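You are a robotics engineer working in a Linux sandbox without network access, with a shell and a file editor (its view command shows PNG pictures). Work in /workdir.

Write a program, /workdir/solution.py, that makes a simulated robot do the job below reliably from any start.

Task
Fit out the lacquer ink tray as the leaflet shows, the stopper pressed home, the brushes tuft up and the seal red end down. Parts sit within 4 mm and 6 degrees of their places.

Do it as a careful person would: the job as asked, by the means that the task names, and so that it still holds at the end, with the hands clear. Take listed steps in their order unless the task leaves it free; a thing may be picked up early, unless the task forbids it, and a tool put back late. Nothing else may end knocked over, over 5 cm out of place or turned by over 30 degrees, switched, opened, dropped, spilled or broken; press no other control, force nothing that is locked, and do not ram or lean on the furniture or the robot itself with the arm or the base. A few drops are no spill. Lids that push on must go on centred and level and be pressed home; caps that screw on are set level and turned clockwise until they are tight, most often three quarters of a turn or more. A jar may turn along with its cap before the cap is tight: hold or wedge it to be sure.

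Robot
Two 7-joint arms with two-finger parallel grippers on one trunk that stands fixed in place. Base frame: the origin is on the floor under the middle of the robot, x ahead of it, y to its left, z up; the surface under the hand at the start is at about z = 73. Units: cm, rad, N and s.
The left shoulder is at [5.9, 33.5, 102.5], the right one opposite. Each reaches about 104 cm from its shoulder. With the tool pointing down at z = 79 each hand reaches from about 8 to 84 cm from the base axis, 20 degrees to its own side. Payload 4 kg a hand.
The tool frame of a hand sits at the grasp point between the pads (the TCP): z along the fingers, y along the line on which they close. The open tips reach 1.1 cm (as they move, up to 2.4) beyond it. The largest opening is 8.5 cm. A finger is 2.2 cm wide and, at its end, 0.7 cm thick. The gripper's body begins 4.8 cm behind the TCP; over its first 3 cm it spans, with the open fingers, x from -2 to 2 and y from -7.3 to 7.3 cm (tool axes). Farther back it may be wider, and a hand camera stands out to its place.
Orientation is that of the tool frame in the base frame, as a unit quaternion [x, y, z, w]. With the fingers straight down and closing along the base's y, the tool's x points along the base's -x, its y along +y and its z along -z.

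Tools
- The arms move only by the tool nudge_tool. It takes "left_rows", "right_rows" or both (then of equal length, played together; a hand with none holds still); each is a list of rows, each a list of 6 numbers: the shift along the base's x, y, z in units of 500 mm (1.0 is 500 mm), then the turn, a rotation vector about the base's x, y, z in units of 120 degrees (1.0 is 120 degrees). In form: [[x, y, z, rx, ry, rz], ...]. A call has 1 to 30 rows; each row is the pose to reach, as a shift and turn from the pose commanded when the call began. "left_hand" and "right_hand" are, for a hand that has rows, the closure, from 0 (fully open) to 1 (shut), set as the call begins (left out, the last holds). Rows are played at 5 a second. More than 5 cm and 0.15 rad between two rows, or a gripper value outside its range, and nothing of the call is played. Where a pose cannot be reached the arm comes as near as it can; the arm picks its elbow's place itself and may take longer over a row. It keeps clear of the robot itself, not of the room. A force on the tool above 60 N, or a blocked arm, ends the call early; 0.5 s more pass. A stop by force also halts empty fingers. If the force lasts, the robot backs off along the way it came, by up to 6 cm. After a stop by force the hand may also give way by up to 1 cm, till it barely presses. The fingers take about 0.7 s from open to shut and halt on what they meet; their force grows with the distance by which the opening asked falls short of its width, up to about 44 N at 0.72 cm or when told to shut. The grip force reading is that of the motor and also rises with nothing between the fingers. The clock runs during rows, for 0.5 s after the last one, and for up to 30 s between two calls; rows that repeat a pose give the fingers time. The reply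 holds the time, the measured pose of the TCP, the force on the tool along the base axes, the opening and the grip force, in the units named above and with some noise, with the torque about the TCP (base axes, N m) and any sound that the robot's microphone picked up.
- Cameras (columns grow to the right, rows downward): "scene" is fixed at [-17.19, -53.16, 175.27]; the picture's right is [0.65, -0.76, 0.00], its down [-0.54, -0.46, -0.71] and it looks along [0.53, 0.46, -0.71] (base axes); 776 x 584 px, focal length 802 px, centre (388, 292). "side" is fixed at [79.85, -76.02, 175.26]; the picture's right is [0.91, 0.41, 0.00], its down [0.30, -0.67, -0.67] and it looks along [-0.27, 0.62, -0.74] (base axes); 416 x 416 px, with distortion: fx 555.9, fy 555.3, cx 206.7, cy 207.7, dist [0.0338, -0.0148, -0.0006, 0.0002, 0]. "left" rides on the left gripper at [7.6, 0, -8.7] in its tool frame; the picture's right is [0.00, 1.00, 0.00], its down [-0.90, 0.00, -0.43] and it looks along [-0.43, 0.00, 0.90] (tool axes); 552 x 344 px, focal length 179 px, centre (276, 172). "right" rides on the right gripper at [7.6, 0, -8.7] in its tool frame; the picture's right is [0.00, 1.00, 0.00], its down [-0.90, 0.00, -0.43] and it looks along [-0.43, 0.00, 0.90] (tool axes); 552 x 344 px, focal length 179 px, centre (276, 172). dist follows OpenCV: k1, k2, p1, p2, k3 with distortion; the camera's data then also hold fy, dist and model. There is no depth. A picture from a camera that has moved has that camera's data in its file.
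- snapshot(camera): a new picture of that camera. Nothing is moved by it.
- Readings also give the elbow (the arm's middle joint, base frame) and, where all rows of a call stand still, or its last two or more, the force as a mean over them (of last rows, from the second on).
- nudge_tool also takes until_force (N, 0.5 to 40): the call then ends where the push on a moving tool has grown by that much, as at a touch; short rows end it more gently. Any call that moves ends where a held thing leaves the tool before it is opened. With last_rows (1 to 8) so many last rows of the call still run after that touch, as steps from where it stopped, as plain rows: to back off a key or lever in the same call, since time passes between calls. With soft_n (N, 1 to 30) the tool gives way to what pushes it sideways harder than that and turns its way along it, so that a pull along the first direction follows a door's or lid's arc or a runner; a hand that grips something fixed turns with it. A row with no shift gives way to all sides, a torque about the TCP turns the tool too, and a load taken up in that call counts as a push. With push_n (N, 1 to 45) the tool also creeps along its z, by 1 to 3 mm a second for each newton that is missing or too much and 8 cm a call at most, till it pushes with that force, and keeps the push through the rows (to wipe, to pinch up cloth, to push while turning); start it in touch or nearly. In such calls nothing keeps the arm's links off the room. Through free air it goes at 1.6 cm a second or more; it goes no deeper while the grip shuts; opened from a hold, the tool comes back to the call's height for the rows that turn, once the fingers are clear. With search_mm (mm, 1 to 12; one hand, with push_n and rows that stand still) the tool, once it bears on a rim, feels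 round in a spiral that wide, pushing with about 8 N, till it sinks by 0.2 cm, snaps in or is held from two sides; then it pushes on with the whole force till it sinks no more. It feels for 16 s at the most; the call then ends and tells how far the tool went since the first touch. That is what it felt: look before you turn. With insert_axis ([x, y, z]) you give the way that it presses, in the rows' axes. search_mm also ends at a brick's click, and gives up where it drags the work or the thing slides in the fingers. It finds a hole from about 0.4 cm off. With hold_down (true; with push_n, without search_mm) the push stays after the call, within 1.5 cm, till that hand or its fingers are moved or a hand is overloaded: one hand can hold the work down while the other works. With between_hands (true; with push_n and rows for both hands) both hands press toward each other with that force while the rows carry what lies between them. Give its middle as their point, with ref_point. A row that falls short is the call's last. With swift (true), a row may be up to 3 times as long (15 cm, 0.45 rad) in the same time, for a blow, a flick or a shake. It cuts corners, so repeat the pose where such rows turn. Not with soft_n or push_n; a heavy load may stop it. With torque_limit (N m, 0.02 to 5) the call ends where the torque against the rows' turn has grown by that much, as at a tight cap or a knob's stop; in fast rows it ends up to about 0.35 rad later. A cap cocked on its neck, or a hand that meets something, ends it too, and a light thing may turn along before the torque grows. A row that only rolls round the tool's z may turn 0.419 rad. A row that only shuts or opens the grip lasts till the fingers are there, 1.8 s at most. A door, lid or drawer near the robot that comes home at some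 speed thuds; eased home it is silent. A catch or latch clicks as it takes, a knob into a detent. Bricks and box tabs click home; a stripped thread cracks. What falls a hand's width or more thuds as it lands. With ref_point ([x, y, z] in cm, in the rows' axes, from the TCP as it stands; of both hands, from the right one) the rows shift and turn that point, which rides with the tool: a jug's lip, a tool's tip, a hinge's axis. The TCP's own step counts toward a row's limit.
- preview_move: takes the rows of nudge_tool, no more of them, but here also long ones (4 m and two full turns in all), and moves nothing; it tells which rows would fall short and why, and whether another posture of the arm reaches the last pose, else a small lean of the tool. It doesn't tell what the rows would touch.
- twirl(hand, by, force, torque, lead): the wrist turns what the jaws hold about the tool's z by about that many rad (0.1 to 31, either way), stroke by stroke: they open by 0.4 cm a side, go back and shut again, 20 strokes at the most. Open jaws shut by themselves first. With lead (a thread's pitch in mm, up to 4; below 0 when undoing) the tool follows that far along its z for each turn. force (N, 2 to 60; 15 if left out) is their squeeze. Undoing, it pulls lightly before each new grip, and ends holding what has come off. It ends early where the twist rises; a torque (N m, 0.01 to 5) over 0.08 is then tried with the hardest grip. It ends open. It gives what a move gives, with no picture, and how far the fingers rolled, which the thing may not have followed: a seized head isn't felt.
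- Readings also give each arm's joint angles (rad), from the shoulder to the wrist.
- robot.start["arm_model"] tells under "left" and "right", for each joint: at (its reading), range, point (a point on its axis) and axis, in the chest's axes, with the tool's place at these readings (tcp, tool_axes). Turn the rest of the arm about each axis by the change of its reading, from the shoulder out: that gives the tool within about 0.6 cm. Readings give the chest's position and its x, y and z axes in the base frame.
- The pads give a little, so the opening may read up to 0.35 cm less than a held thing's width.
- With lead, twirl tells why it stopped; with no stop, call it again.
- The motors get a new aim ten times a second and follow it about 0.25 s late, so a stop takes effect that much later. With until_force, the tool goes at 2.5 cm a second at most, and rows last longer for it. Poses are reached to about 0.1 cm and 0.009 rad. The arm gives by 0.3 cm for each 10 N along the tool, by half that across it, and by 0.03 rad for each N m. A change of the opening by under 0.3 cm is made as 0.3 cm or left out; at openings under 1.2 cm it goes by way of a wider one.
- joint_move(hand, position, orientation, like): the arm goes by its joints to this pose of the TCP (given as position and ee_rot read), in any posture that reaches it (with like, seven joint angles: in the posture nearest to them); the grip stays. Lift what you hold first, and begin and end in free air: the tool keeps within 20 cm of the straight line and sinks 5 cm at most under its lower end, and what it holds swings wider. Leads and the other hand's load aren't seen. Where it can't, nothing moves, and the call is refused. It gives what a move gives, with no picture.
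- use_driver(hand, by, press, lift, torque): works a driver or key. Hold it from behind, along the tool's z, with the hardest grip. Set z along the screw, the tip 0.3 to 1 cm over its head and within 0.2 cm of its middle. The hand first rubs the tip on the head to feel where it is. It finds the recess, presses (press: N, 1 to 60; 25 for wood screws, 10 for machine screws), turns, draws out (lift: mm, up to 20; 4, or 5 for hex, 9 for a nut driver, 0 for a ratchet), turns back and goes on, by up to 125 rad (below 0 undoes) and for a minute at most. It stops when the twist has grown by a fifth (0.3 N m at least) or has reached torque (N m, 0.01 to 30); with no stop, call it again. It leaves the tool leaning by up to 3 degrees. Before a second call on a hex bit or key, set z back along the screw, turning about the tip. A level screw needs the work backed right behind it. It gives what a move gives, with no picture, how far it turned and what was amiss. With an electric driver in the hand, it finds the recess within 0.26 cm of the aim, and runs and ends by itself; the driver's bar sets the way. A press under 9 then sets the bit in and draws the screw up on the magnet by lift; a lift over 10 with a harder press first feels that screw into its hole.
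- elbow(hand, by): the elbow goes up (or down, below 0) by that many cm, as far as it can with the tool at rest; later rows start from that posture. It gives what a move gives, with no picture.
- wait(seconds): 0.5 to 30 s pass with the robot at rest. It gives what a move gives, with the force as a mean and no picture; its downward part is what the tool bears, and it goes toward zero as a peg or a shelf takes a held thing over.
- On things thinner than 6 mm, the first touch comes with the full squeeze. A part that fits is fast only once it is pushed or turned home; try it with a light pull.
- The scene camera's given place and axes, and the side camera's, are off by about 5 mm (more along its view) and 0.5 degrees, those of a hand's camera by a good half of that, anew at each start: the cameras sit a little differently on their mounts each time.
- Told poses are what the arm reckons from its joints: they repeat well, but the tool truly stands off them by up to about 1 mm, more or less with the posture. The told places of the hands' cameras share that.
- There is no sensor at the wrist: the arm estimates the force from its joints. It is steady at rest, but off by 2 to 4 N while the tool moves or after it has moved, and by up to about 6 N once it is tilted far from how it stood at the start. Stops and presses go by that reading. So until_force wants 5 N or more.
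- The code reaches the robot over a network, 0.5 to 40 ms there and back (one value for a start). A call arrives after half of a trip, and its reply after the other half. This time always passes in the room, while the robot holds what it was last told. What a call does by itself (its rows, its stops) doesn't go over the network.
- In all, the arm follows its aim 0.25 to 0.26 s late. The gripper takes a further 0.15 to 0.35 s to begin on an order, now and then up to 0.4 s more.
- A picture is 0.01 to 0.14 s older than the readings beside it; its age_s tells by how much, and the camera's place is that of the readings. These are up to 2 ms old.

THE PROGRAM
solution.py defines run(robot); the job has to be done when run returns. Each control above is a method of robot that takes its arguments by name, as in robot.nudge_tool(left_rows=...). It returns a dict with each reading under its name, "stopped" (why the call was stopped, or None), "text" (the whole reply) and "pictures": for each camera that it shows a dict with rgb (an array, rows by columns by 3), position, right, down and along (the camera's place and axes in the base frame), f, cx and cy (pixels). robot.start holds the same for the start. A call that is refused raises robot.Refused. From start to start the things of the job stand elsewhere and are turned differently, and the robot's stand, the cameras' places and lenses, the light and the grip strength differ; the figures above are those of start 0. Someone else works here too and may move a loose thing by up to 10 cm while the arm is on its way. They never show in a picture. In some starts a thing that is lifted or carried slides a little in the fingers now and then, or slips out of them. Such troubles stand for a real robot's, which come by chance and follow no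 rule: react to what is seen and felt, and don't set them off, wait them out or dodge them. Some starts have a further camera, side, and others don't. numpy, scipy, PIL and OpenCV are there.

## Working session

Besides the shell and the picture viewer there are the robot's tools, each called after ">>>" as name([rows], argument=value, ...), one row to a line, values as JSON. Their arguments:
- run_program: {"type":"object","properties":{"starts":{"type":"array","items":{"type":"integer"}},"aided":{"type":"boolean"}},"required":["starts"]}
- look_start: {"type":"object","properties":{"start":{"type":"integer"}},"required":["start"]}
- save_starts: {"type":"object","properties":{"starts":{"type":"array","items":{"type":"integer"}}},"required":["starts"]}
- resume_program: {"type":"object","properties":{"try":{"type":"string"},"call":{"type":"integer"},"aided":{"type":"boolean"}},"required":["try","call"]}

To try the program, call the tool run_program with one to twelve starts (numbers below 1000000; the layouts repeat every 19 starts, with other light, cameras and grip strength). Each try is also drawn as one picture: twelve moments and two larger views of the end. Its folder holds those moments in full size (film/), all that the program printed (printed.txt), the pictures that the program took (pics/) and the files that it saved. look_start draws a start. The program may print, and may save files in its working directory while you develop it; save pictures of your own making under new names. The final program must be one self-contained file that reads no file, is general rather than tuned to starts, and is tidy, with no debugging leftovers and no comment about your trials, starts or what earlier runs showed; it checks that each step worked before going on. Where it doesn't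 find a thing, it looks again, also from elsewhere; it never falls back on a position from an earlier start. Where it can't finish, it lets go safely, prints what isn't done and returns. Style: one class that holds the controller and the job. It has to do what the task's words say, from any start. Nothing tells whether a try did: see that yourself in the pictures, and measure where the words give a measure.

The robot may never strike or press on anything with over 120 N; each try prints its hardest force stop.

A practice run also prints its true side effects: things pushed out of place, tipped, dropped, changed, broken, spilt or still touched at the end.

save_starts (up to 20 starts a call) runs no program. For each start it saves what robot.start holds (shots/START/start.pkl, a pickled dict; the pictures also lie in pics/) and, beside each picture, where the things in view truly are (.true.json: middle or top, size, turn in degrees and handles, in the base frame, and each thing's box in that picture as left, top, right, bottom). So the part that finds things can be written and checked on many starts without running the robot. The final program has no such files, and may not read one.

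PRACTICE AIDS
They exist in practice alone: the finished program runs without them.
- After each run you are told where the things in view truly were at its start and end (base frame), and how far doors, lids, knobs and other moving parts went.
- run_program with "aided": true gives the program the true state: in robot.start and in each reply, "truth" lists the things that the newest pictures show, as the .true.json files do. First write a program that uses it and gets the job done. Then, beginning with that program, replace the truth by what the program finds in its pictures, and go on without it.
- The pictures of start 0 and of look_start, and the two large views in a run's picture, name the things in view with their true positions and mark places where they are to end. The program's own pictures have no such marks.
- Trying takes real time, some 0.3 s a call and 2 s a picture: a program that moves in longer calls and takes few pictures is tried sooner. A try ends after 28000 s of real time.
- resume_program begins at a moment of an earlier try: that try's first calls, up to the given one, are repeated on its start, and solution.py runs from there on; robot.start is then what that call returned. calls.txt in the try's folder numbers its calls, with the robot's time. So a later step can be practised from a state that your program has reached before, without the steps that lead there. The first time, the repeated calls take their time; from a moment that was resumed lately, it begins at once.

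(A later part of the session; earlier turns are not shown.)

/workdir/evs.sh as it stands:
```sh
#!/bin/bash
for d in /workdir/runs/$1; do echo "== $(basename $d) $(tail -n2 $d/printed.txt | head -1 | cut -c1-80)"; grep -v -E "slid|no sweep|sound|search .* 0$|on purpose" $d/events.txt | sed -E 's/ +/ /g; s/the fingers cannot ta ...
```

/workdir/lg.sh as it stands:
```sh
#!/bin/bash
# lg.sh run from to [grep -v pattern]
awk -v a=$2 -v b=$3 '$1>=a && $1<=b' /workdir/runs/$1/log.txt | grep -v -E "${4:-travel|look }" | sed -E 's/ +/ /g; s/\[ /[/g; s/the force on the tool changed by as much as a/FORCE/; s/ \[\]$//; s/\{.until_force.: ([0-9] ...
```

>>> run_program(starts=[110,111,112,113,114,115], aided=true)

```text
start 110: the program ran to its end; ended at 1368 s after 646 calls; force stops 0; side effects: none; picture: runs/024_start110/film.png
truly, at the start (base frame, cm): short divider middle [70.0, 7.0, 74.6], turned -90.0 degrees; long divider middle [74.0, 7.0, 74.6], turned -90.0 degrees; purple inkstone middle [49.2, 23.3, 75.1], turned 11.0 degrees; ink stick rest middle [47.3, 34.1, 75.1], turned 85.0 degrees; vermilion ink stick middle [76.1, 35.8, 74.7], turned -27.0 degrees; copper water dropper middle [67.0, 35.7, 75.6], turned 76.0 degrees; seal paste pot middle [65.4, -14.9, 75.1], turned 85.0 degrees; blue porcelain lid middle [52.2, -24.7, 75.2], turned 2.0 degrees; walnut brush stand middle [55.0, -8.0, 75.7], turned -90.0 degrees; bamboo writing brush middle [70.0, -10.0, 83.8], turned -90.0 degrees; black writing brush middle [70.0, -16.0, 83.0], turned -90.0 degrees; red writing brush middle [70.0, -22.0, 82.1], turned -90.0 degrees; green stone seal middle [42.8, -12.0, 76.1], turned 126.0 degrees; brass stopper middle [65.3, 27.2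, 74.6], turned 152.0 degrees; lacquer ink tray middle [56.0, 7.0, 74.9], turned -90.0 degrees; ink kit board middle [60.0, 7.0, 75.0], turned -90.0 degrees
truly, at the end (base frame, cm): short divider middle [58.5, 9.4, 75.2], turned -90.0 degrees; long divider middle [55.9, 9.5, 75.2], turned 0.0 degrees; purple inkstone middle [52.6, 6.3, 75.7], turned -90.0 degrees; ink stick rest middle [52.7, 12.6, 75.7], turned 90.0 degrees; vermilion ink stick middle [52.7, 12.7, 77.1], turned -90.0 degrees; copper water dropper middle [61.8, 6.4, 76.2], turned -91.0 degrees; seal paste pot middle [61.7, 12.6, 75.7], turned -49.0 degrees; blue porcelain lid middle [61.7, 12.7, 77.7], turned 45.0 degrees; walnut brush stand middle [56.0, 0.5, 76.3], turned -90.0 degrees; bamboo writing brush middle [62.3, 0.6, 84.9], turned -90.0 degrees; black writing brush middle [77.6, -7.9, 73.5], turned -180.0 degrees; red writing brush middle [55.9, -14.2, 74.3], turned 1.0 degrees; green stone seal middle [49.6, 0.5, 78.5], turned -90.0 degrees; brass stopper middle [59.5, 4.0, 75.7], turned 62.0 degrees; striped cloth middle [61.5, 56.3, 75.7], its own corners [[71.4, 61.1, 74.8], [74.6, 56.6, 74.4], [52.5, 44.5, 73.0], [51.9, 61.4, 73.0]], 29% lying open
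Not done: stopper, black brush, red brush
60 events, t 1367.6 cpu 343

start 111: the program ran to its end; ended at 1200 s after 627 calls; force stops 0; side effects: none; picture: runs/024_start111/film.png
truly, at the start (base frame, cm): short divider middle [61.4, -16.2, 74.6], turned -87.0 degrees; long divider middle [69.0, 2.0, 74.6], turned -90.0 degrees; purple inkstone middle [42.3, 17.9, 75.1], turned -75.0 degrees; ink stick rest middle [44.8, 31.3, 75.1], turned 148.0 degrees; vermilion ink stick middle [65.3, 16.5, 75.0], turned -37.0 degrees; copper water dropper middle [56.5, 31.0, 75.6], turned -90.0 degrees; seal paste pot middle [43.5, -20.5, 75.1], turned -90.0 degrees; blue porcelain lid middle [53.8, -27.8, 75.2], turned 138.0 degrees; walnut brush stand middle [50.0, -13.0, 75.7], turned -90.0 degrees; bamboo writing brush middle [65.0, -15.0, 83.8], turned -90.0 degrees; black writing brush middle [65.0, -21.0, 83.0], turned -90.0 degrees; red writing brush middle [65.0, -27.0, 82.1], turned -90.0 degrees; green stone seal middle [66.1, -35.0, 73.8], turned 179.0 degrees; brass stopper middle [54.9, 13.3, 74.6], turned -132.0 degrees; lacquer ink tray middle [51.0, 2.0, 74.9], turned -90.0 degrees; ink kit board middle [55.0, 2.0, 75.0], turned -90.0 degrees
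truly, at the end (base frame, cm): short divider middle [53.6, 4.4, 75.2], turned -90.0 degrees; long divider middle [51.1, 4.4, 75.2], turned 0.0 degrees; purple inkstone middle [47.9, 1.1, 75.7], turned -90.0 degrees; ink stick rest middle [47.9, 7.5, 75.7], turned 89.0 degrees; vermilion ink stick middle [47.8, 7.6, 77.1], turned -91.0 degrees; copper water dropper middle [56.7, 1.1, 76.2], turned -87.0 degrees; seal paste pot middle [56.8, 7.5, 75.7], turned 25.0 degrees; blue porcelain lid middle [56.8, 7.4, 77.7], turned 165.0 degrees; walnut brush stand middle [51.2, -4.5, 76.3], turned -91.0 degrees; bamboo writing brush middle [57.5, -4.5, 84.9], turned -106.0 degrees; black writing brush middle [53.3, -4.5, 84.1], turned -130.0 degrees; red writing brush middle [49.2, -4.5, 83.2], turned -90.0 degrees; green stone seal middle [44.9, -4.4, 78.5], turned 89.0 degrees; brass stopper middle [56.7, 1.2, 78.4], turned -113.0 degrees; striped cloth middle [56.5, 51.3, 75.7], its own corners [[66.4, 56.1, 74.8], [69.6, 51.6, 74.4], [47.5, 39.5, 73.0], [46.9, 56.4, 73.0]], 29% lying open
The ink tray is fitted out.
48 events, t 1199.7 cpu 230

start 112: the program ran to its end; ended at 1378 s after 728 calls; force stops 0; side effects: ink red on the floor; picture: runs/024_start112/film.png
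truly, at the start (base frame, cm): short divider middle [64.8, 3.7, 74.6], turned -73.0 degrees; long divider middle [65.3, -20.6, 74.6], turned -87.0 degrees; purple inkstone middle [42.5, 3.5, 75.1], turned -90.0 degrees; ink stick rest middle [42.5, 13.0, 75.1], turned -90.0 degrees; vermilion ink stick middle [54.4, 6.2, 75.2], turned -111.0 degrees; copper water dropper middle [54.0, 13.9, 75.6], turned -90.0 degrees; seal paste pot middle [32.8, -39.2, 74.9], turned 73.0 degrees; blue porcelain lid middle [41.4, -36.8, 75.2], turned -78.0 degrees; walnut brush stand middle [47.2, -28.4, 75.7], turned 77.0 degrees; bamboo writing brush middle [60.0, -30.0, 83.8], turned -90.0 degrees; black writing brush middle [60.0, -36.0, 83.0], turned -90.0 degrees; red writing brush middle [60.0, -42.0, 82.1], turned -90.0 degrees; green stone seal middle [45.2, -47.9, 76.1], turned -6.0 degrees; brass stopper middle [59.4, 11.2, 74.6], turned -8.0 degrees; lacquer ink tray middle [46.0, -13.0, 74.9], turned -90.0 degrees; ink kit board middle [50.0, -13.0, 75.0], turned -90.0 degrees
truly, at the end (base frame, cm): short divider middle [48.6, -10.6, 75.2], turned -90.0 degrees; long divider middle [46.0, -10.6, 75.2], turned 0.0 degrees; purple inkstone middle [42.8, -13.8, 75.7], turned -90.0 degrees; ink stick rest middle [42.8, -7.4, 75.7], turned -90.0 degrees; vermilion ink stick middle [42.9, -7.5, 77.1], turned -91.0 degrees; copper water dropper middle [51.7, -14.0, 76.2], turned -90.0 degrees; seal paste pot middle [51.7, -7.3, 75.7], turned 5.0 degrees; blue porcelain lid middle [51.8, -7.4, 77.7], turned -33.0 degrees; walnut brush stand middle [46.0, -19.4, 76.3], turned -90.0 degrees; bamboo writing brush middle [52.4, -19.4, 84.9], turned -90.0 degrees; black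 writing brush middle [48.1, -19.4, 84.1], turned -60.0 degrees; red writing brush middle [23.5, -47.7, 0.4], turned 71.0 degrees; green stone seal middle [39.7, -19.4, 78.5], turned 180.0 degrees; brass stopper middle [51.7, -13.9, 78.4], turned 93.0 degrees; striped cloth middle [51.5, 36.3, 75.7], its own corners [[61.4, 41.1, 74.8], [64.6, 36.6, 74.4], [42.5, 24.5, 73.0], [41.9, 41.4, 73.0]], 29% lying open; cloth box middle [45.0, 71.5, 75.5], turned -90.0 degrees
Not done: red brush
48 events, t 1378.2 cpu 225

start 113: the program ran to its end; ended at 1563 s after 827 calls; force stops 0; side effects: none; picture: runs/024_start113/film.png
truly, at the start (base frame, cm): short divider middle [70.0, 2.0, 74.6], turned -90.0 degrees; long divider middle [74.0, 2.0, 74.6], turned -90.0 degrees; purple inkstone middle [45.6, 19.8, 75.1], turned 91.0 degrees; ink stick rest middle [50.2, 29.5, 75.1], turned -72.0 degrees; vermilion ink stick middle [66.8, 22.4, 75.0], turned 118.0 degrees; copper water dropper middle [67.0, 30.5, 75.6], turned -46.0 degrees; seal paste pot middle [53.1, -27.0, 75.1], turned 106.0 degrees; blue porcelain lid middle [62.2, -26.4, 75.2], turned 10.0 degrees; walnut brush stand middle [55.0, -13.0, 75.7], turned -90.0 degrees; bamboo writing brush middle [70.0, -15.0, 83.8], turned -90.0 degrees; black writing brush middle [70.0, -21.0, 83.0], turned -90.0 degrees; red writing brush middle [70.0, -27.0, 82.1], turned -90.0 degrees; green stone seal middle [45.2, -25.9, 77.0], turned 1.0 degrees; brass stopper middle [44.2, 14.6, 74.6], turned -157.0 degrees; lacquer ink tray middle [56.0, 2.0, 74.9], turned -90.0 degrees; ink kit board middle [60.0, 2.0, 75.0], turned -90.0 degrees
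truly, at the end (base frame, cm): short divider middle [58.5, 4.3, 75.2], turned -90.0 degrees; long divider middle [56.0, 4.4, 75.2], turned 0.0 degrees; purple inkstone middle [52.8, 1.0, 75.7], turned -90.0 degrees; ink stick rest middle [52.8, 7.6, 75.7], turned -90.0 degrees; vermilion ink stick middle [52.8, 7.6, 77.1], turned -90.0 degrees; copper water dropper middle [61.8, 1.0, 76.2], turned -90.0 degrees; seal paste pot middle [61.7, 7.5, 75.7], turned 62.0 degrees; blue porcelain lid middle [61.7, 7.5, 77.7], turned 25.0 degrees; walnut brush stand middle [56.1, -4.4, 76.3], turned -90.0 degrees; bamboo writing brush middle [62.4, -4.4, 84.9], turned 124.0 degrees; black writing brush middle [49.3, 1.7, 77.7], turned -140.0 degrees; red writing brush middle [54.0, -4.5, 83.2], turned -83.0 degrees; green stone seal middle [54.1, -21.8, 74.7], turned 13.0 degrees; brass stopper middle [61.8, 1.1, 78.4], turned 12.0 degrees; striped cloth middle [61.5, 51.3, 75.7], its own corners [[71.4, 56.1, 74.8], [74.6, 51.6, 74.4], [52.5, 39.5, 73.0], [51.9, 56.4, 73.0]], 29% lying open
Not done: inkstone, black brush, seal
58 events, t 1562.6 cpu 280

start 114: the program ran to its end; ended at 1343 s after 705 calls; force stops 0; side effects: ink black on the floor; picture: runs/024_start114/film.png
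truly, at the start (base frame, cm): short divider middle [65.0, 7.0, 74.6], turned -90.0 degrees; long divider middle [69.0, 7.0, 74.6], turned -90.0 degrees; purple inkstone middle [42.8, 23.3, 75.1], turned 104.0 degrees; ink stick rest middle [54.9, 26.5, 75.1], turned -26.0 degrees; vermilion ink stick middle [68.5, 27.2, 74.6], turned -150.0 degrees; copper water dropper middle [60.9, 38.8, 75.6], turned 118.0 degrees; seal paste pot middle [47.0, -19.0, 75.1], turned 77.0 degrees; blue porcelain lid middle [71.9, -19.2, 74.9], turned -88.0 degrees; walnut brush stand middle [50.0, -8.0, 75.7], turned -90.0 degrees; bamboo writing brush middle [65.0, -10.0, 83.8], turned -90.0 degrees; black writing brush middle [65.0, -16.0, 83.0], turned -90.0 degrees; red writing brush middle [65.0, -22.0, 82.1], turned -90.0 degrees; green stone seal middle [57.2, -21.2, 77.0], turned -158.0 degrees; brass stopper middle [69.3, 38.1, 74.6], turned 3.0 degrees; lacquer ink tray middle [51.0, 7.0, 74.9], turned -90.0 degrees; ink kit board middle [55.0, 7.0, 75.0], turned -90.0 degrees
truly, at the end (base frame, cm): short divider middle [53.5, 9.3, 75.2], turned -90.0 degrees; long divider middle [50.9, 9.3, 75.2], turned 0.0 degrees; purple inkstone middle [47.9, 6.1, 75.7], turned -90.0 degrees; ink stick rest middle [47.7, 12.5, 75.7], turned -90.0 degrees; vermilion ink stick middle [47.6, 12.5, 77.1], turned -89.0 degrees; copper water dropper middle [56.7, 6.2, 76.2], turned -90.0 degrees; seal paste pot middle [56.7, 12.5, 75.7], turned 121.0 degrees; blue porcelain lid middle [56.7, 12.5, 77.7], turned -91.0 degrees; walnut brush stand middle [51.0, 0.5, 76.3], turned -90.0 degrees; bamboo writing brush middle [57.3, 0.6, 84.9], turned -75.0 degrees; black writing brush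 middle [15.5, -27.4, 0.5], turned 105.0 degrees; red writing brush middle [48.9, 0.4, 83.2], turned -15.0 degrees; green stone seal middle [44.7, 0.5, 78.5], turned 0.0 degrees; brass stopper middle [56.7, 6.3, 78.4], turned 129.0 degrees; striped cloth middle [56.5, 56.3, 75.7], its own corners [[66.4, 61.1, 74.8], [69.6, 56.6, 74.4], [47.5, 44.5, 73.0], [46.9, 61.4, 73.0]], 29% lying open
Not done: black brush
70 events, t 1343.2 cpu 249

start 115: the program ran to its end; ended at 1333 s after 697 calls; force stops 0; side effects: ink red on the floor; picture: runs/024_start115/film.png
truly, at the start (base frame, cm): short divider middle [60.0, 2.0, 74.6], turned -90.0 degrees; long divider middle [64.0, 2.0, 74.6], turned -90.0 degrees; purple inkstone middle [42.5, 18.5, 75.1], turned -90.0 degrees; ink stick rest middle [38.4, 31.5, 75.1], turned 82.0 degrees; vermilion ink stick middle [64.6, 18.1, 74.6], turned -7.0 degrees; copper water dropper middle [57.0, 32.4, 75.6], turned 42.0 degrees; seal paste pot middle [34.9, -21.8, 75.1], turned 76.0 degrees; blue porcelain lid middle [46.3, -23.5, 75.2], turned 115.0 degrees; walnut brush stand middle [45.0, -13.0, 75.7], turned -90.0 degrees; bamboo writing brush middle [60.0, -15.0, 83.8], turned -90.0 degrees; black writing brush middle [60.0, -21.0, 83.0], turned -90.0 degrees; red writing brush middle [60.0, -27.0, 82.1], turned -90.0 degrees; green stone seal middle [60.4, -30.7, 77.0], turned 11.0 degrees; brass stopper middle [50.9, 23.8, 74.6], turned 105.0 degrees; lacquer ink tray middle [46.0, 2.0, 74.9], turned -90.0 degrees; ink kit board middle [50.0, 2.0, 75.0], turned -90.0 degrees
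truly, at the end (base frame, cm): short divider middle [48.6, 4.4, 75.2], turned -90.0 degrees; long divider middle [46.1, 4.4, 75.2], turned 0.0 degrees; purple inkstone middle [42.8, 1.1, 75.7], turned -90.0 degrees; ink stick rest middle [42.9, 7.7, 75.7], turned 90.0 degrees; vermilion ink stick middle [42.8, 7.7, 77.1], turned -89.0 degrees; copper water dropper middle [51.8, 1.3, 76.2], turned -88.0 degrees; seal paste pot middle [51.9, 7.6, 75.7], turned 0.0 degrees; blue porcelain lid middle [51.9, 7.6, 77.7], turned 127.0 degrees; walnut brush stand middle [46.0, -4.6, 76.3], turned -90.0 degrees; bamboo writing brush middle [52.3, -4.6, 84.9], turned 64.0 degrees; black writing brush middle [48.1, -4.6, 84.1], turned -44.0 degrees; red writing brush middle [27.6, -38.5, 0.4], turned 60.0 degrees; green stone seal middle [39.7, -4.5, 78.5], turned 90.0 degrees; brass stopper middle [51.8, 1.4, 78.4], turned -174.0 degrees; striped cloth middle [51.5, 51.3, 75.7], its own corners [[61.4, 56.1, 74.8], [64.6, 51.6, 74.4], [42.5, 39.5, 73.0], [41.9, 56.4, 73.0]], 29% lying open
Not done: red brush
59 events, t 1332.9 cpu 285
```

```bash
cd /workdir; ./evs.sh '024*'
```

```text
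== 024_start110 Not done: stopper, black brush, red brush
132 DROP long|182 probes long 2|204 DROP inkstone|299 DROP pot|381 DROP dropper|417 FAIL dropper SLIP|485 DROP lid|552 DROP stopper|571 shove stopper|571 FAIL stopper NOTAKE|633 FAIL stopper the fingers did not close on it|649 shove stopper|649 FAIL stopper NOTAKE|670 GAVE UP stopper|695 set down ink stick|698 DROP ink stick|876 DROP black|904 search black 1|933 search black 2|983 shove black|983 FAIL black NOTAKE|1031 shove black|1031 FAIL black NOTAKE|1119 shove black|1119 FAIL black NOTAKE|1135 GAVE UP black|1154 DROP red|1190 set down red|1217 set down red|1234 shove red|1234 FAIL red NOTAKE|1252 GAVE UP red|1268 DROP seal
== 024_start111 The ink tray is fitted out.
127 DROP long|166 pass long|206 probes long 2|233 DROP inkstone|298 DROP rest|365 DROP pot|443 DROP dropper|490 DROP lid|556 set down stopper|558 DROP stopper|591 set down stopper|708 DROP ink stick|775 DROP stand|870 DROP black|930 set down black|1006 DROP red|1028 unseated red|1108 DROP seal
== 024_start112 Not done: red brush
124 DROP long|164 pass long|220 DROP inkstone|327 DROP pot|394 DROP dropper|510 set down stopper|538 DROP stopper|603 FAIL ink stick the fingers did not close on it|670 DROP stand|803 DROP black|857 DROP red|908 search red 1|941 search red 2|986 FAIL red LOST|1040 search red 1|1076 search red 2|1122 FAIL red LOST|1178 search red 1|1213 search red 2|1259 FAIL red LOST|1263 GAVE UP red|1285 DROP seal
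== 024_start113 Not done: inkstone, black brush, seal
184 DROP inkstone|233 unseated inkstone|238 twin wrong inkstone True 180|243 twin wrong inkstone True 180|266 unseated inkstone|303 unseated inkstone|303 GAVE UP inkstone|418 DROP dropper|434 twin wrong dropper False 176|550 set down stopper|555 DROP stopper|587 set down stopper|683 DROP ink stick|778 DROP bamboo|905 DROP black|979 unseated black|1019 search black 1|1052 search black 2|1080 FAIL black LOST|1150 shove black|1150 FAIL black NOTAKE|1164 GAVE UP black|1189 DROP red|1287 DROP seal|1314 FAIL seal SLIP|1414 probes seal 12|1414 FAIL seal it does not go in|1415 set down seal|1508 FAIL seal SLIP|1510 GAVE UP seal
== 024_start114 Not done: black brush
117 DROP long|170 probes long 2|205 DROP inkstone|266 DROP rest|361 DROP dropper|435 DROP lid|520 set down stopper|523 DROP stopper|568 set down stopper|654 DROP ink stick|689 DROP stand|882 DROP black|944 search black 1|975 FAIL black the arm does not get there|1025 search black 1|1057 FAIL black the arm does not get there|1106 search black 1|1138 FAIL black the arm does not get there|1139 GAVE UP black|1158 DROP red|1234 DROP seal
== 024_start115 Not done: red brush
86 DROP short|142 DROP long|311 FAIL dropper the fingers did not close on it|344 DROP dropper|414 DROP lid|483 DROP stopper|539 probes stopper 4|588 DROP ink stick|631 set down ink stick|667 FAIL ink stick it cannot be set down as it is held|669 set down ink stick|761 DROP bamboo|823 unseated bamboo|927 probes bamboo 3|927 unseated bamboo|968 DROP black|1067 DROP red|1097 shove red|1097 FAIL red NOTAKE|1119 shove red|1119 FAIL red NOTAKE|1150 shove red|1150 FAIL red NOTAKE|1165 GAVE UP red|1186 DROP seal|1239 set down seal
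```

```bash
cd /workdir; W=150 ./lg.sh 024_start113 184 305 "travel|from|trim|nudge|look"; echo; W=150 ./lg.sh 024_start110 1160 1252 "travel|from|trim|nudge|look|resolve"
```

```text
 184 !! DROP inkstone [46.45 17.57 80.65]
 185 !! FAIL inkstone dropped on purpose
 186 === attempt inkstone
 186 !! search inkstone 0
 195 find inkstone 2 q 0.79 m 321 err [-0.08 -0.08 -0.29] yaw 179.4 tilt 0.1/4
 205 track inkstone True [0.76 0.76 0.77 0.76 0.76] err [-0.02 -0.04 -0.07] yaw 179.7 tilt 3.0/4
 205 resolve inkstone True err [-0.02 -0.04 -0.07] yaw -0.3 tilt 3.0/4
 211 track inkstone True [0.76 0.82 0.82 0.82 0.82] err [-0.01 -0.04 -0.06] yaw -0.3 tilt 3.2/4
 211 resolve inkstone True err [-0.01 -0.04 -0.06] yaw -0.3 tilt 3.2/4
 211 take inkstone right cost 2.8 lean 3 gap 7.18 grasp [-0. -0. 3.54] [0. 0. -1.] err [-0.01 -0.04 -0.06] yaw -0.3 tilt 3.2/4
 219 held 5.55 37.5 [1.0, 2.4, -2.7]
 226 load [] [-0.03 0.01 0.01] [-0.09 0.22 -0.06] err [0. -0.03 -0.14] yaw 0.1 tilt 0.4/1
 226 seat [0.73 0.73] [0.02 -0.04 0.02] [-0.05 -0.14 -0.21] err [0.02 -0.04 -0.03] yaw -0.1 tilt 0.0/0
 227 load [] [-0.03 0.01 0.02] [-0.12 0.3 -0.08] err [0.04 -0.03 -0.07] yaw 0.1 tilt 0.0/1
 227 seat [0.75 0.75] [0.01 -0.01 0.02] [-0.07 -0.01 0.05] err [0.03 -0.05 -0.03] yaw -0.0 tilt 0.0/0
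 230 sunk to [0.04 -0.04 0.05]
 233 seat [0.77 0.77] [-0.02 -0. 0.01] [-0.03 -0.06 -0.01] err [0.01 -0.05 -0.03] yaw -0.0 tilt 0.0/0
 233 seated inkstone False [0.9 0.9] misfit 0.23 err [0.02 0.01 0.09] yaw -0.3 tilt 0.2/0
 233 !! unseated inkstone
 233 === attempt inkstone
 238 track inkstone True [0.86 0.88 0.86 0.88 0.88] err [-0. 0.02 -0.01] yaw -0.4 tilt 0.0/0
 238 resolve inkstone True err [-0. 0.02 -0.01] yaw 179.6 tilt 0.0/0
 238 !! twin wrong inkstone True 180
 243 track inkstone True [0.88 0.88 0.88 0.88 0.88] err [0.02 0.02 0.01] yaw 179.6 tilt 0.0/0
 243 resolve inkstone True err [0.02 0.02 0.01] yaw 179.6 tilt 0.0/0
 243 !! twin wrong inkstone True 180
 243 take inkstone right cost 3.1 lean 0 gap 7.18 grasp [-0. -0. 3.69] [0. 0. -1.] err [0.02 0.02 0.01] yaw 179.6 tilt 0.0/0
 250 held 5.55 37.1 [-0.5, 1.2, -6.9]
 257 load [] [-0.02 -0.01 0.05] [-0.08 -0.82 -0.07] err [-0.05 -0.03 -0.09] yaw -179.8 tilt 0.9/0
 257 seat [0.76 0.77] [-0.02 0.03 0.02] [-0.03 -0.01 -0.04] err [-0.01 -0.02 -0.03] yaw -0.1 tilt 0.0/0
 259 load [] [-0.02 -0.01 0.04] [-0.08 -0.75 -0.04] err [-0.01 -0.04 -0.11] yaw 179.7 tilt 0.3/1
 259 seat [0.76 0.77] [0.06 -0.01 0.02] [-0.01 0.03 -0.14] err [0.05 -0.05 -0.03] yaw -0.2 tilt 0.0/0
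 263 sunk to [0.03 -0.02 -0.04]
 266 seat [0.77 0.78] [-0.06 0.01 0.01] [0.01 -0.01 0.03] err [-0.01 -0.03 -0.03] yaw -0.2 tilt 0.0/0
 266 seated inkstone False [0.85 0.85] misfit 0.27 err [0.02 0.04 -0. ] yaw 179.7 tilt 0.3/0
 266 !! unseated inkstone
 266 === attempt inkstone
 271 track inkstone True [0.85 0.89 0.85 0.89 0.89] err [0.03 0.06 -0. ] yaw 179.8 tilt 0.0/0
 271 resolve inkstone True err [0.03 0.06 -0. ] yaw -0.2 tilt 0.0/0
 276 track inkstone True [0.85 0.86 0.85 0.86 0.86] err [0.03 0.05 -0.01] yaw -0.2 tilt 0.0/0
 276 resolve inkstone True err [0.03 0.05 -0.01] yaw -0.2 tilt 0.0/0
 276 take inkstone right cost 3.1 lean 0 gap 7.18 grasp [-0. -0. 3.69] [0. 0. -1.] err [0.03 0.05 -0.01] yaw -0.2 tilt 0.0/0
 283 held 5.55 37.6 [0.1, 1.3, -6.4]
 290 load [] [-0.02 0. 0.04] [0.02 0.94 -0.12] err [-0.05 0.02 -0.12] yaw 0.2 tilt 0.9/0
 290 seat [0.72 0.72] [0. -0.04 0.01] [-0.04 -0.05 0.14] err [-0.01 -0.07 -0.03] yaw -0.0 tilt 0.0/0
 292 load [] [-0.03 0. 0.04] [0.05 1.01 -0.14] err [-0. -0.01 -0.16] yaw -0.3 tilt 0.5/1
 292 seat [0.74 0.74] [0.02 -0. 0. ] [-0.06 0.06 -0.06] err [0.01 -0.08 -0.03] yaw -0.1 tilt 0.0/0
 300 sunk to [0. 0.03 -0.07]
 303 seat [0.76 0.76] [0.02 0.02 -0.01] [-0.1 -0.08 -0.02] err [0.03 -0.06 -0.03] yaw -0.1 tilt 0.0/0
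 303 seated inkstone False [0.89 0.9 ] misfit 0.18 err [-0.03 -0.04 -0.03] yaw -0.3 tilt 0.4/0
 303 !! unseated inkstone
 303 === attempt inkstone
 303 !! GAVE UP inkstone
 303 === attempt rest

 1169 find red brush 2 q 0.62 m 51 err [-0.06 0.04 -0.01] yaw 0.0 tilt 90.0/90
 1176 track red brush True [0.69 0.68 0.69 0.68 0.68] err [-0.07 0.06 -0. ] yaw 0.0 tilt 90.0/90
 1184 track red brush True [0.59 0.6 0.6 0.6 0.6 ] err [-0.05 0.06 -0.01] yaw 0.0 tilt 90.0/90
 1184 take red brush right cost 6.9 lean 0 gap 2.4000000000000004 grasp [-2.16 0. 5.72] [1. 0. 0.] err [-0.05 0.06 -0.01] yaw 0.0 tilt 90.0/90
 1190 held 0.76 30.6 [-1.0, -1.7, -2.8]
 1190 !! set down red brush
 1196 load [] [-0.06 -0.03 -0. ] [0.01 -0. -0.06] err [-0.06 0.03 0.02] yaw 0.0 tilt 89.8/90
 1202 === attempt red brush
 1205 track red brush True [0.64 0.65 0.65 0.65 0.65] err [-0.04 -0.01 -0.02] yaw 0.0 tilt 90.0/90
 1211 track red brush True [0.62 0.62 0.62 0.62 0.62] err [-0.04 -0. -0.01] yaw 0.0 tilt 90.0/90
 1211 take red brush right cost 6.7 lean 0 gap 2.4000000000000004 grasp [-2.16 0. 5.72] [1. 0. 0.] err [-0.04 -0. -0.01] yaw 0.0 tilt 90.0/90
 1217 held 0.76 31.0 [-1.4, -0.8, -0.6]
 1217 !! set down red brush
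 1218 load [] [0.03 -0.03 0.02] [0.01 -0. -0.08] err [-0.1 0. 0.11] yaw 0.0 tilt 90.0/90
 1223 === attempt red brush
 1228 track red brush True [0.64 0.64 0.64 0.64 0.64] err [0.04 -0.07 -0.01] yaw 0.0 tilt 90.0/90
 1234 track red brush True [0.39 0.65 0.66 0.65 0.65] err [0.02 -0.06 -0.03] yaw 0.0 tilt 90.0/90
 1234 !! shove red brush
 1234 !! FAIL red brush the fingers cannot take it where it lies
 1252 === attempt red brush
 1252 !! GAVE UP red brush
 1252 === attempt seal
```

```bash
cd /workdir && ls && wc -l src/*.py && cat build.sh && cat hooks.py
```

```text
build.sh
colours.pkl
dev.py
e1.py
ed.py
evs.sh
exp_base.py
exp_tip.py
hooks.py
lg.sh
means.pkl
mock.py
mont.py
mounts.pkl
o1.txt
o2.txt
old
pics
py
replay.py
resume.py
runs
seat2.pkl
shots
solution.py
src
src_bak_017
src_bak_022
start0
t1.py
t2.py
t_b.py
t_bundle.py
t_c.py
t_cal.py
t_cal2.py
t_drop.py
t_ev.py
t_find.py
t_fing.py
t_fing2.py
t_foot.py
t_gain.py
t_gap.py
t_load.py
t_load0.py
t_lying.py
t_moves.py
t_notch.py
t_plan.py
t_prep.py
t_route.py
t_route2.py
t_seat.py
t_seat2.py
t_seated.py
t_seed.py
t_seedprep.py
t_shove.py
t_sunk.py
t_survey.py
t_survey2.py
t_tmp.py
t_track.py
t_tray.py
t_wire.py
t_wire2.py
t_wire3.py
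truth.py
util.py
v
wire.pkl
wire2.pkl
   296 src/a_geometry.py
   230 src/b_models.py
   139 src/c_vision.py
   373 src/d_finder.py
   120 src/e_planner.py
   879 src/f_job.py
  2037 total
#!/bin/bash
# ./build.sh final | ./build.sh CHEAT LIMIT TRIES
cd /workdir; cat src/*.py > solution.py
if [ "$1" != final ]; then cat hooks.py >> solution.py; echo "CHEAT, LIMIT, TRIES = $1, $2, $3" >> solution.py; echo "$4" >> solution.py; fi
python -c "import ast;ast.parse(open('solution.py').read())" && wc -l solution.py


# ======================================================================= development only
import pickle, sys, time, traceback
np.set_printoptions(precision=2, suppress=True, linewidth=250)
_NAME = {'purple inkstone': 'inkstone', 'ink stick rest': 'rest', 'vermilion ink stick': 'ink stick', 'copper water dropper': 'dropper',
         'seal paste pot': 'pot', 'blue porcelain lid': 'lid', 'walnut brush stand': 'stand', 'bamboo writing brush': 'bamboo brush',
         'black writing brush': 'black brush', 'red writing brush': 'red brush', 'green stone seal': 'seal', 'brass stopper': 'stopper',
         'lacquer ink tray': 'tray'}
_Q = []
_quality = quality
def quality(totals, trust=0.0):
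    _Q.append(_quality(totals, trust)); return _Q[-1]
class TimeUp(Exception): pass
DROPS, RESUME = [], None
class DevJob(InkTrayJob):
    def __init__(s, robot):
        s.logf = open('log.txt', 'w'); s.fuse = None; s.rng = np.random.default_rng(int(abs(robot.start['left_position'][0] * 1000))); s.states = []; s.truth = {}; s.events = []; s.name = ''; s.verbose = False; s.given_up = set()
        class Tap:
            def __getattr__(_, k): return getattr(robot, k)
            def snapshot(_, camera): s.snap = robot.snapshot(camera=camera); return s.snap
        if RESUME:
            Tap.start = {**robot.start, 'pictures': {h: robot.snapshot(camera=h)['pictures'][h] for h in SIDE}}
        super().__init__(Tap())
    def survey(s):
        if not RESUME: return super().survey()
        import base64; st = pickle.loads(base64.b64decode(RESUME))
        s.poses, s.done, s.cameras, s.board_colours, s.hand = st['poses'], set(st['done']), st['cameras'], st['colours'], st['hand']
        s.since = dict.fromkeys(s.poses, 0); s.missing = st['more']['missing']; s.lay_board(st['board']); STEPS[:] = st['steps']; s.look()
    def shove(s, n):
        s.ev('shove', n); s.verbose = True
        try: super().shove(n)
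        finally: s.verbose = False
    def p(s, *a): print('%5.0f' % s.reading['t'], *a, file=s.logf, flush=True)
    def ev(s, *a): s.p('!!', *a); s.events.append('%.0f ' % s.reading['t'] + ' '.join(map(str, a)))
    def q(s): r = np.array(_Q); _Q.clear(); return r
    def err(s, n):
        t = s.truth.get(n)
        if t is None or n not in s.poses: return ''
        part, pose = s.parts[n], s.poses[n]; per = 360 / len(part.symmetries)
        dy = (np.degrees(np.arctan2(pose[1, 0], pose[0, 0])) - t['yaw'] + per / 2) % per - per / 2 if per > 20 else 0
        return 'err %s yaw %.1f tilt %.1f/%d' % (carry(pose, part.middle) - t['centre'], dy, np.degrees(np.arccos(np.clip(pose[2, 2], -1, 1))), t['tilt'])
    def command(s, control, **k):
        if s.reading['t'] > LIMIT: raise TimeUp
        try: super().command(control, **k)
        finally:
            r, h = s.reading, s.hand; sound = [x for x in r if 'sound' in x or 'heard' in x]
            if r['stopped'] or sound or s.verbose or k.get('until_force', 9.0) != 9.0 or control != 'nudge_tool':
                s.p('    ', control[:5], h[0], {a: b for a, b in k.items() if a in ('until_force', 'push_n')}, np.array(r[h + '_position']), 'F', r[h + '_force'], 'T', r[h + '_ft_torque'], 'gap', r[h + '_finger_gap'], r[h + '_finger_force'],
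                    (r['stopped'] or '').split('): ')[-1][:45], [(x, r[x]) for x in sound])
                if sound and 'snap' not in str(r[sound[0]]): s.ev('sound', r[sound[0]])
            extra = [l for l in r['text'].split('\n') if l and l.split(':')[0] not in r and not l.startswith('stopped')]
            if extra: s.p('     text', ' | '.join(extra)[:200])
    def look(s, hand=None):
        v = super().look(hand); hand = v.hand
        for t in s.snap.get('truth') or []: s.truth[_NAME.get(t['name'], t['name'])] = t
        s.states.append(dict(tag=sys._getframe(1).f_code.co_name, name=s.name, hand=hand, tool=v.tool, gap=v.gap, number=v.number, t=s.reading['t'],
                             poses=dict(s.poses), since=dict(s.since), done=list(s.done), more=dict(missing=set(s.missing), staged=set(s.staged)), cameras=dict(s.cameras), board=s.board, colours=dict(s.board_colours),
                             held=s.held, hold=s.hold, grasp=s.grasp, width=s.width, truth=dict(s.truth), joints=s.reading[hand + '_joint angles'],
                             lens={k: x for k, x in s.snap['pictures'][hand].items() if k != 'rgb'}))
        s.p('  look', v.number, s.states[-1]['tag'], hand[0]); _Q.clear()
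        return v
    def travel(s, goal, gap=None):
        super().travel(goal, gap); d = difference(s.tool(), goal); a, c = postures(s.hand, goal)
        s.p('    travel', s.hand[0], goal[:3, 3], goal[:3, 2], 'miss', d[:3], np.round(d[3:] * 1000), 'q', np.array(s.reading[s.hand + '_joint angles']), a[4:], 'c %.1f' % c)
    def sweep_to(s, goal, gap=None):
        t = s.reading['t']; r = super().sweep_to(goal, gap)
        if not r: s.ev('no sweep', s.name, 'held' * bool(s.held), 'moved' * (t != s.reading['t'])); s.p('    from', s.tool()[:3, 3], s.tool()[:3, 2], s.reading[s.hand + '_joint angles'], 'to', goal[:3, 3], goal[:3, 2])
        return r
    def trim(s, goal, slack):
        s.trims = [difference(s.tool(), goal)]; super().trim(goal, slack)
        s.p('    trim %.2f' % slack, len(s.trims) - 1, ' '.join('%d' % x for x in np.round(s.trims[-1] * [100, 100, 100, 1000, 1000, 1000])))
    def correct_camera(s, views):
        c = s.cameras[s.hand]; super().correct_camera(views); s.p('cal', s.hand, difference(np.eye(4), inverse(c) @ s.cameras[s.hand]) * [1, 1, 1, 57, 57, 57], s.err('tray'))
    def find(s, n, views, area, count=10):
        pose, fit = super().find(n, views, area, count)
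        if count < 10: _Q.clear(); quality(fit); return pose, fit
        old = s.poses.get(n); s.poses[n] = pose; s.p('find', n, len(views), 'q %.2f m %.0f' % (quality(fit), merit(fit)), s.err(n)); _Q.clear()
        if old is None: del s.poses[n]
        else: s.poses[n] = old
        return pose, fit
    def track(s, n):
        r = super().track(n); s.p('  track', n, r, s.q(), s.err(n)); return r
    def search(s, n, k): s.ev('search', n, k); super().search(n, k)
    def pass_over(s, n):
        s.ev('pass', n); s.verbose = True
        try: super().pass_over(n)
        finally: s.verbose = False
    def set_down(s, places): s.ev('set down', s.held); super().set_down(places)
    def resolve(s, n, trust=0.0):
        r = super().resolve(n, trust); s.p('  resolve', n, r, s.err(n)); t = s.truth.get(n); part = s.parts[n]
        if t and t['tilt'] < 45 and part.twins:
            c = [s.poses[n] @ w for w in (np.eye(4), *part.twins)]
            k = int(np.argmin([min(np.linalg.norm(difference(p @ y, turn('z', t['yaw']))[3:]) for y in part.symmetries) for p in c]))
            if np.linalg.norm(difference(c[0], c[k])[3:]) > 0.08: s.ev('twin wrong', n, bool(r), round(np.degrees(np.linalg.norm(difference(c[0], c[k])[3:]))))
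        return r
    def play(s, poses, gap=None, **o):
        if s.held and s.fuse is not None and 'until_force' not in o and gap is None:
            if s.fuse < len(poses):
                k, n = s.fuse, s.held; s.fuse = None; DROPS.remove(n)
                if k: super().play(poses[:k])
                s.ev('DROP', n, s.tool()[:3, 3]); s.held = None; s.missing.add(n)
                super().play((list(poses[k:]) + [poses[-1]] * 3)[:3], s.width + 2.0)
                raise RuntimeError('dropped on purpose')
            s.fuse -= len(poses)
        return super().play(poses, gap, **o)
    def release(s, gap): s.fuse = None; super().release(gap)
    def take(s, n, plan):
        s.fuse = int(s.rng.integers(7, 22)) if n in DROPS else None
        s.p('take', n, plan.hand, 'cost %.1f' % plan.cost, 'lean %.0f' % angle(plan.tool[:3, 2], np.array([0, 0, -1.])), 'gap', plan.gap, 'skew' * int(plan.skew[1, 1] < 1), 'grasp', plan.grasp[:3, 3], plan.grasp[:3, 2], s.err(n))
        super().take(n, plan); s.p('  held', s.gap(), s.reading[s.hand + '_finger_force'], s.reading[s.hand + '_force'])
    def sight_load(s, view, touched=False):
        g = s.grasp; super().sight_load(view, touched); pads = shift(z=fingertip(s.width) - .8); d = difference(pads, s.hold @ inverse(g) @ pads)
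        s.p('  load', s.q(), d[:3], np.degrees(d[3:]), s.err(s.held))
        if not np.allclose(s.grasp, g, atol=0.003): s.ev('slid', s.held, d[:3], np.round(np.degrees(d[4]), 1))
    def sight_seat(s, n, view):
        old = s.seat(n)
        try: seat = super().sight_seat(n, view)
        finally: q = s.q()
        d = difference(old, seat); s.p('  seat', q, d[:3], np.degrees(d[3:]), s.err(s.parts[n].host)); return seat
    def glide(s, goal, pace=1.5, **k):
        r = super().glide(goal, pace, **k)
        if sys._getframe(1).f_code.co_name == 'trim': s.trims.append(difference(s.tool(), goal))
        if s.held and 'until_force' in k and sys._getframe(1).f_code.co_name == 'insert':
            h = (s.poses[s.held] - s.seat(s.held))[:3, 3]; s.p('  sunk to', h); s.probes += 1
        return r
    def insert(s, n):
        s.probes = 0
        try: return super().insert(n)
        finally:
            if s.probes > 1: s.ev('probes', n, s.probes)
    def press(s, n):
        s.verbose = True
        try: super().press(n)
        finally: s.verbose = False
    def seated(s, n, view):
        r = super().seated(n, view); s.p('  seated', n, r, s.q(), 'misfit %.2f' % s.misfit(n, s.poses[n], s.seat(n)), s.err(n))
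        if not r: s.ev('unseated', n)
        return r
    def attempt(s, n):
        s.p('=== attempt', n); s.tries += 1
        if s.tries > TRIES: raise StopIteration
        try: return super().attempt(n)
        except RuntimeError as e: s.ev('FAIL', n, str(e)[:60]); raise
    def fit(s, n):
        s.name = n; s.tries = 0
        if n in s.given_up: return
        try: super().fit(n)
        except (RuntimeError, StopIteration): s.ev('GAVE UP', n); s.given_up.add(n)
def run(robot):
    job = DevJob(robot)
    try: job.run()
    except TimeUp: job.ev('TIME UP')
    except Exception: job.ev(traceback.format_exc()[-500:])
    finally:
        pickle.dump(job.states, open('states.pkl', 'wb')); open('events.txt', 'w').write('\n'.join(job.events) + '\n'); print(len(job.events), 'events, t', job.reading['t'], 'cpu', round(time.process_time()))
```

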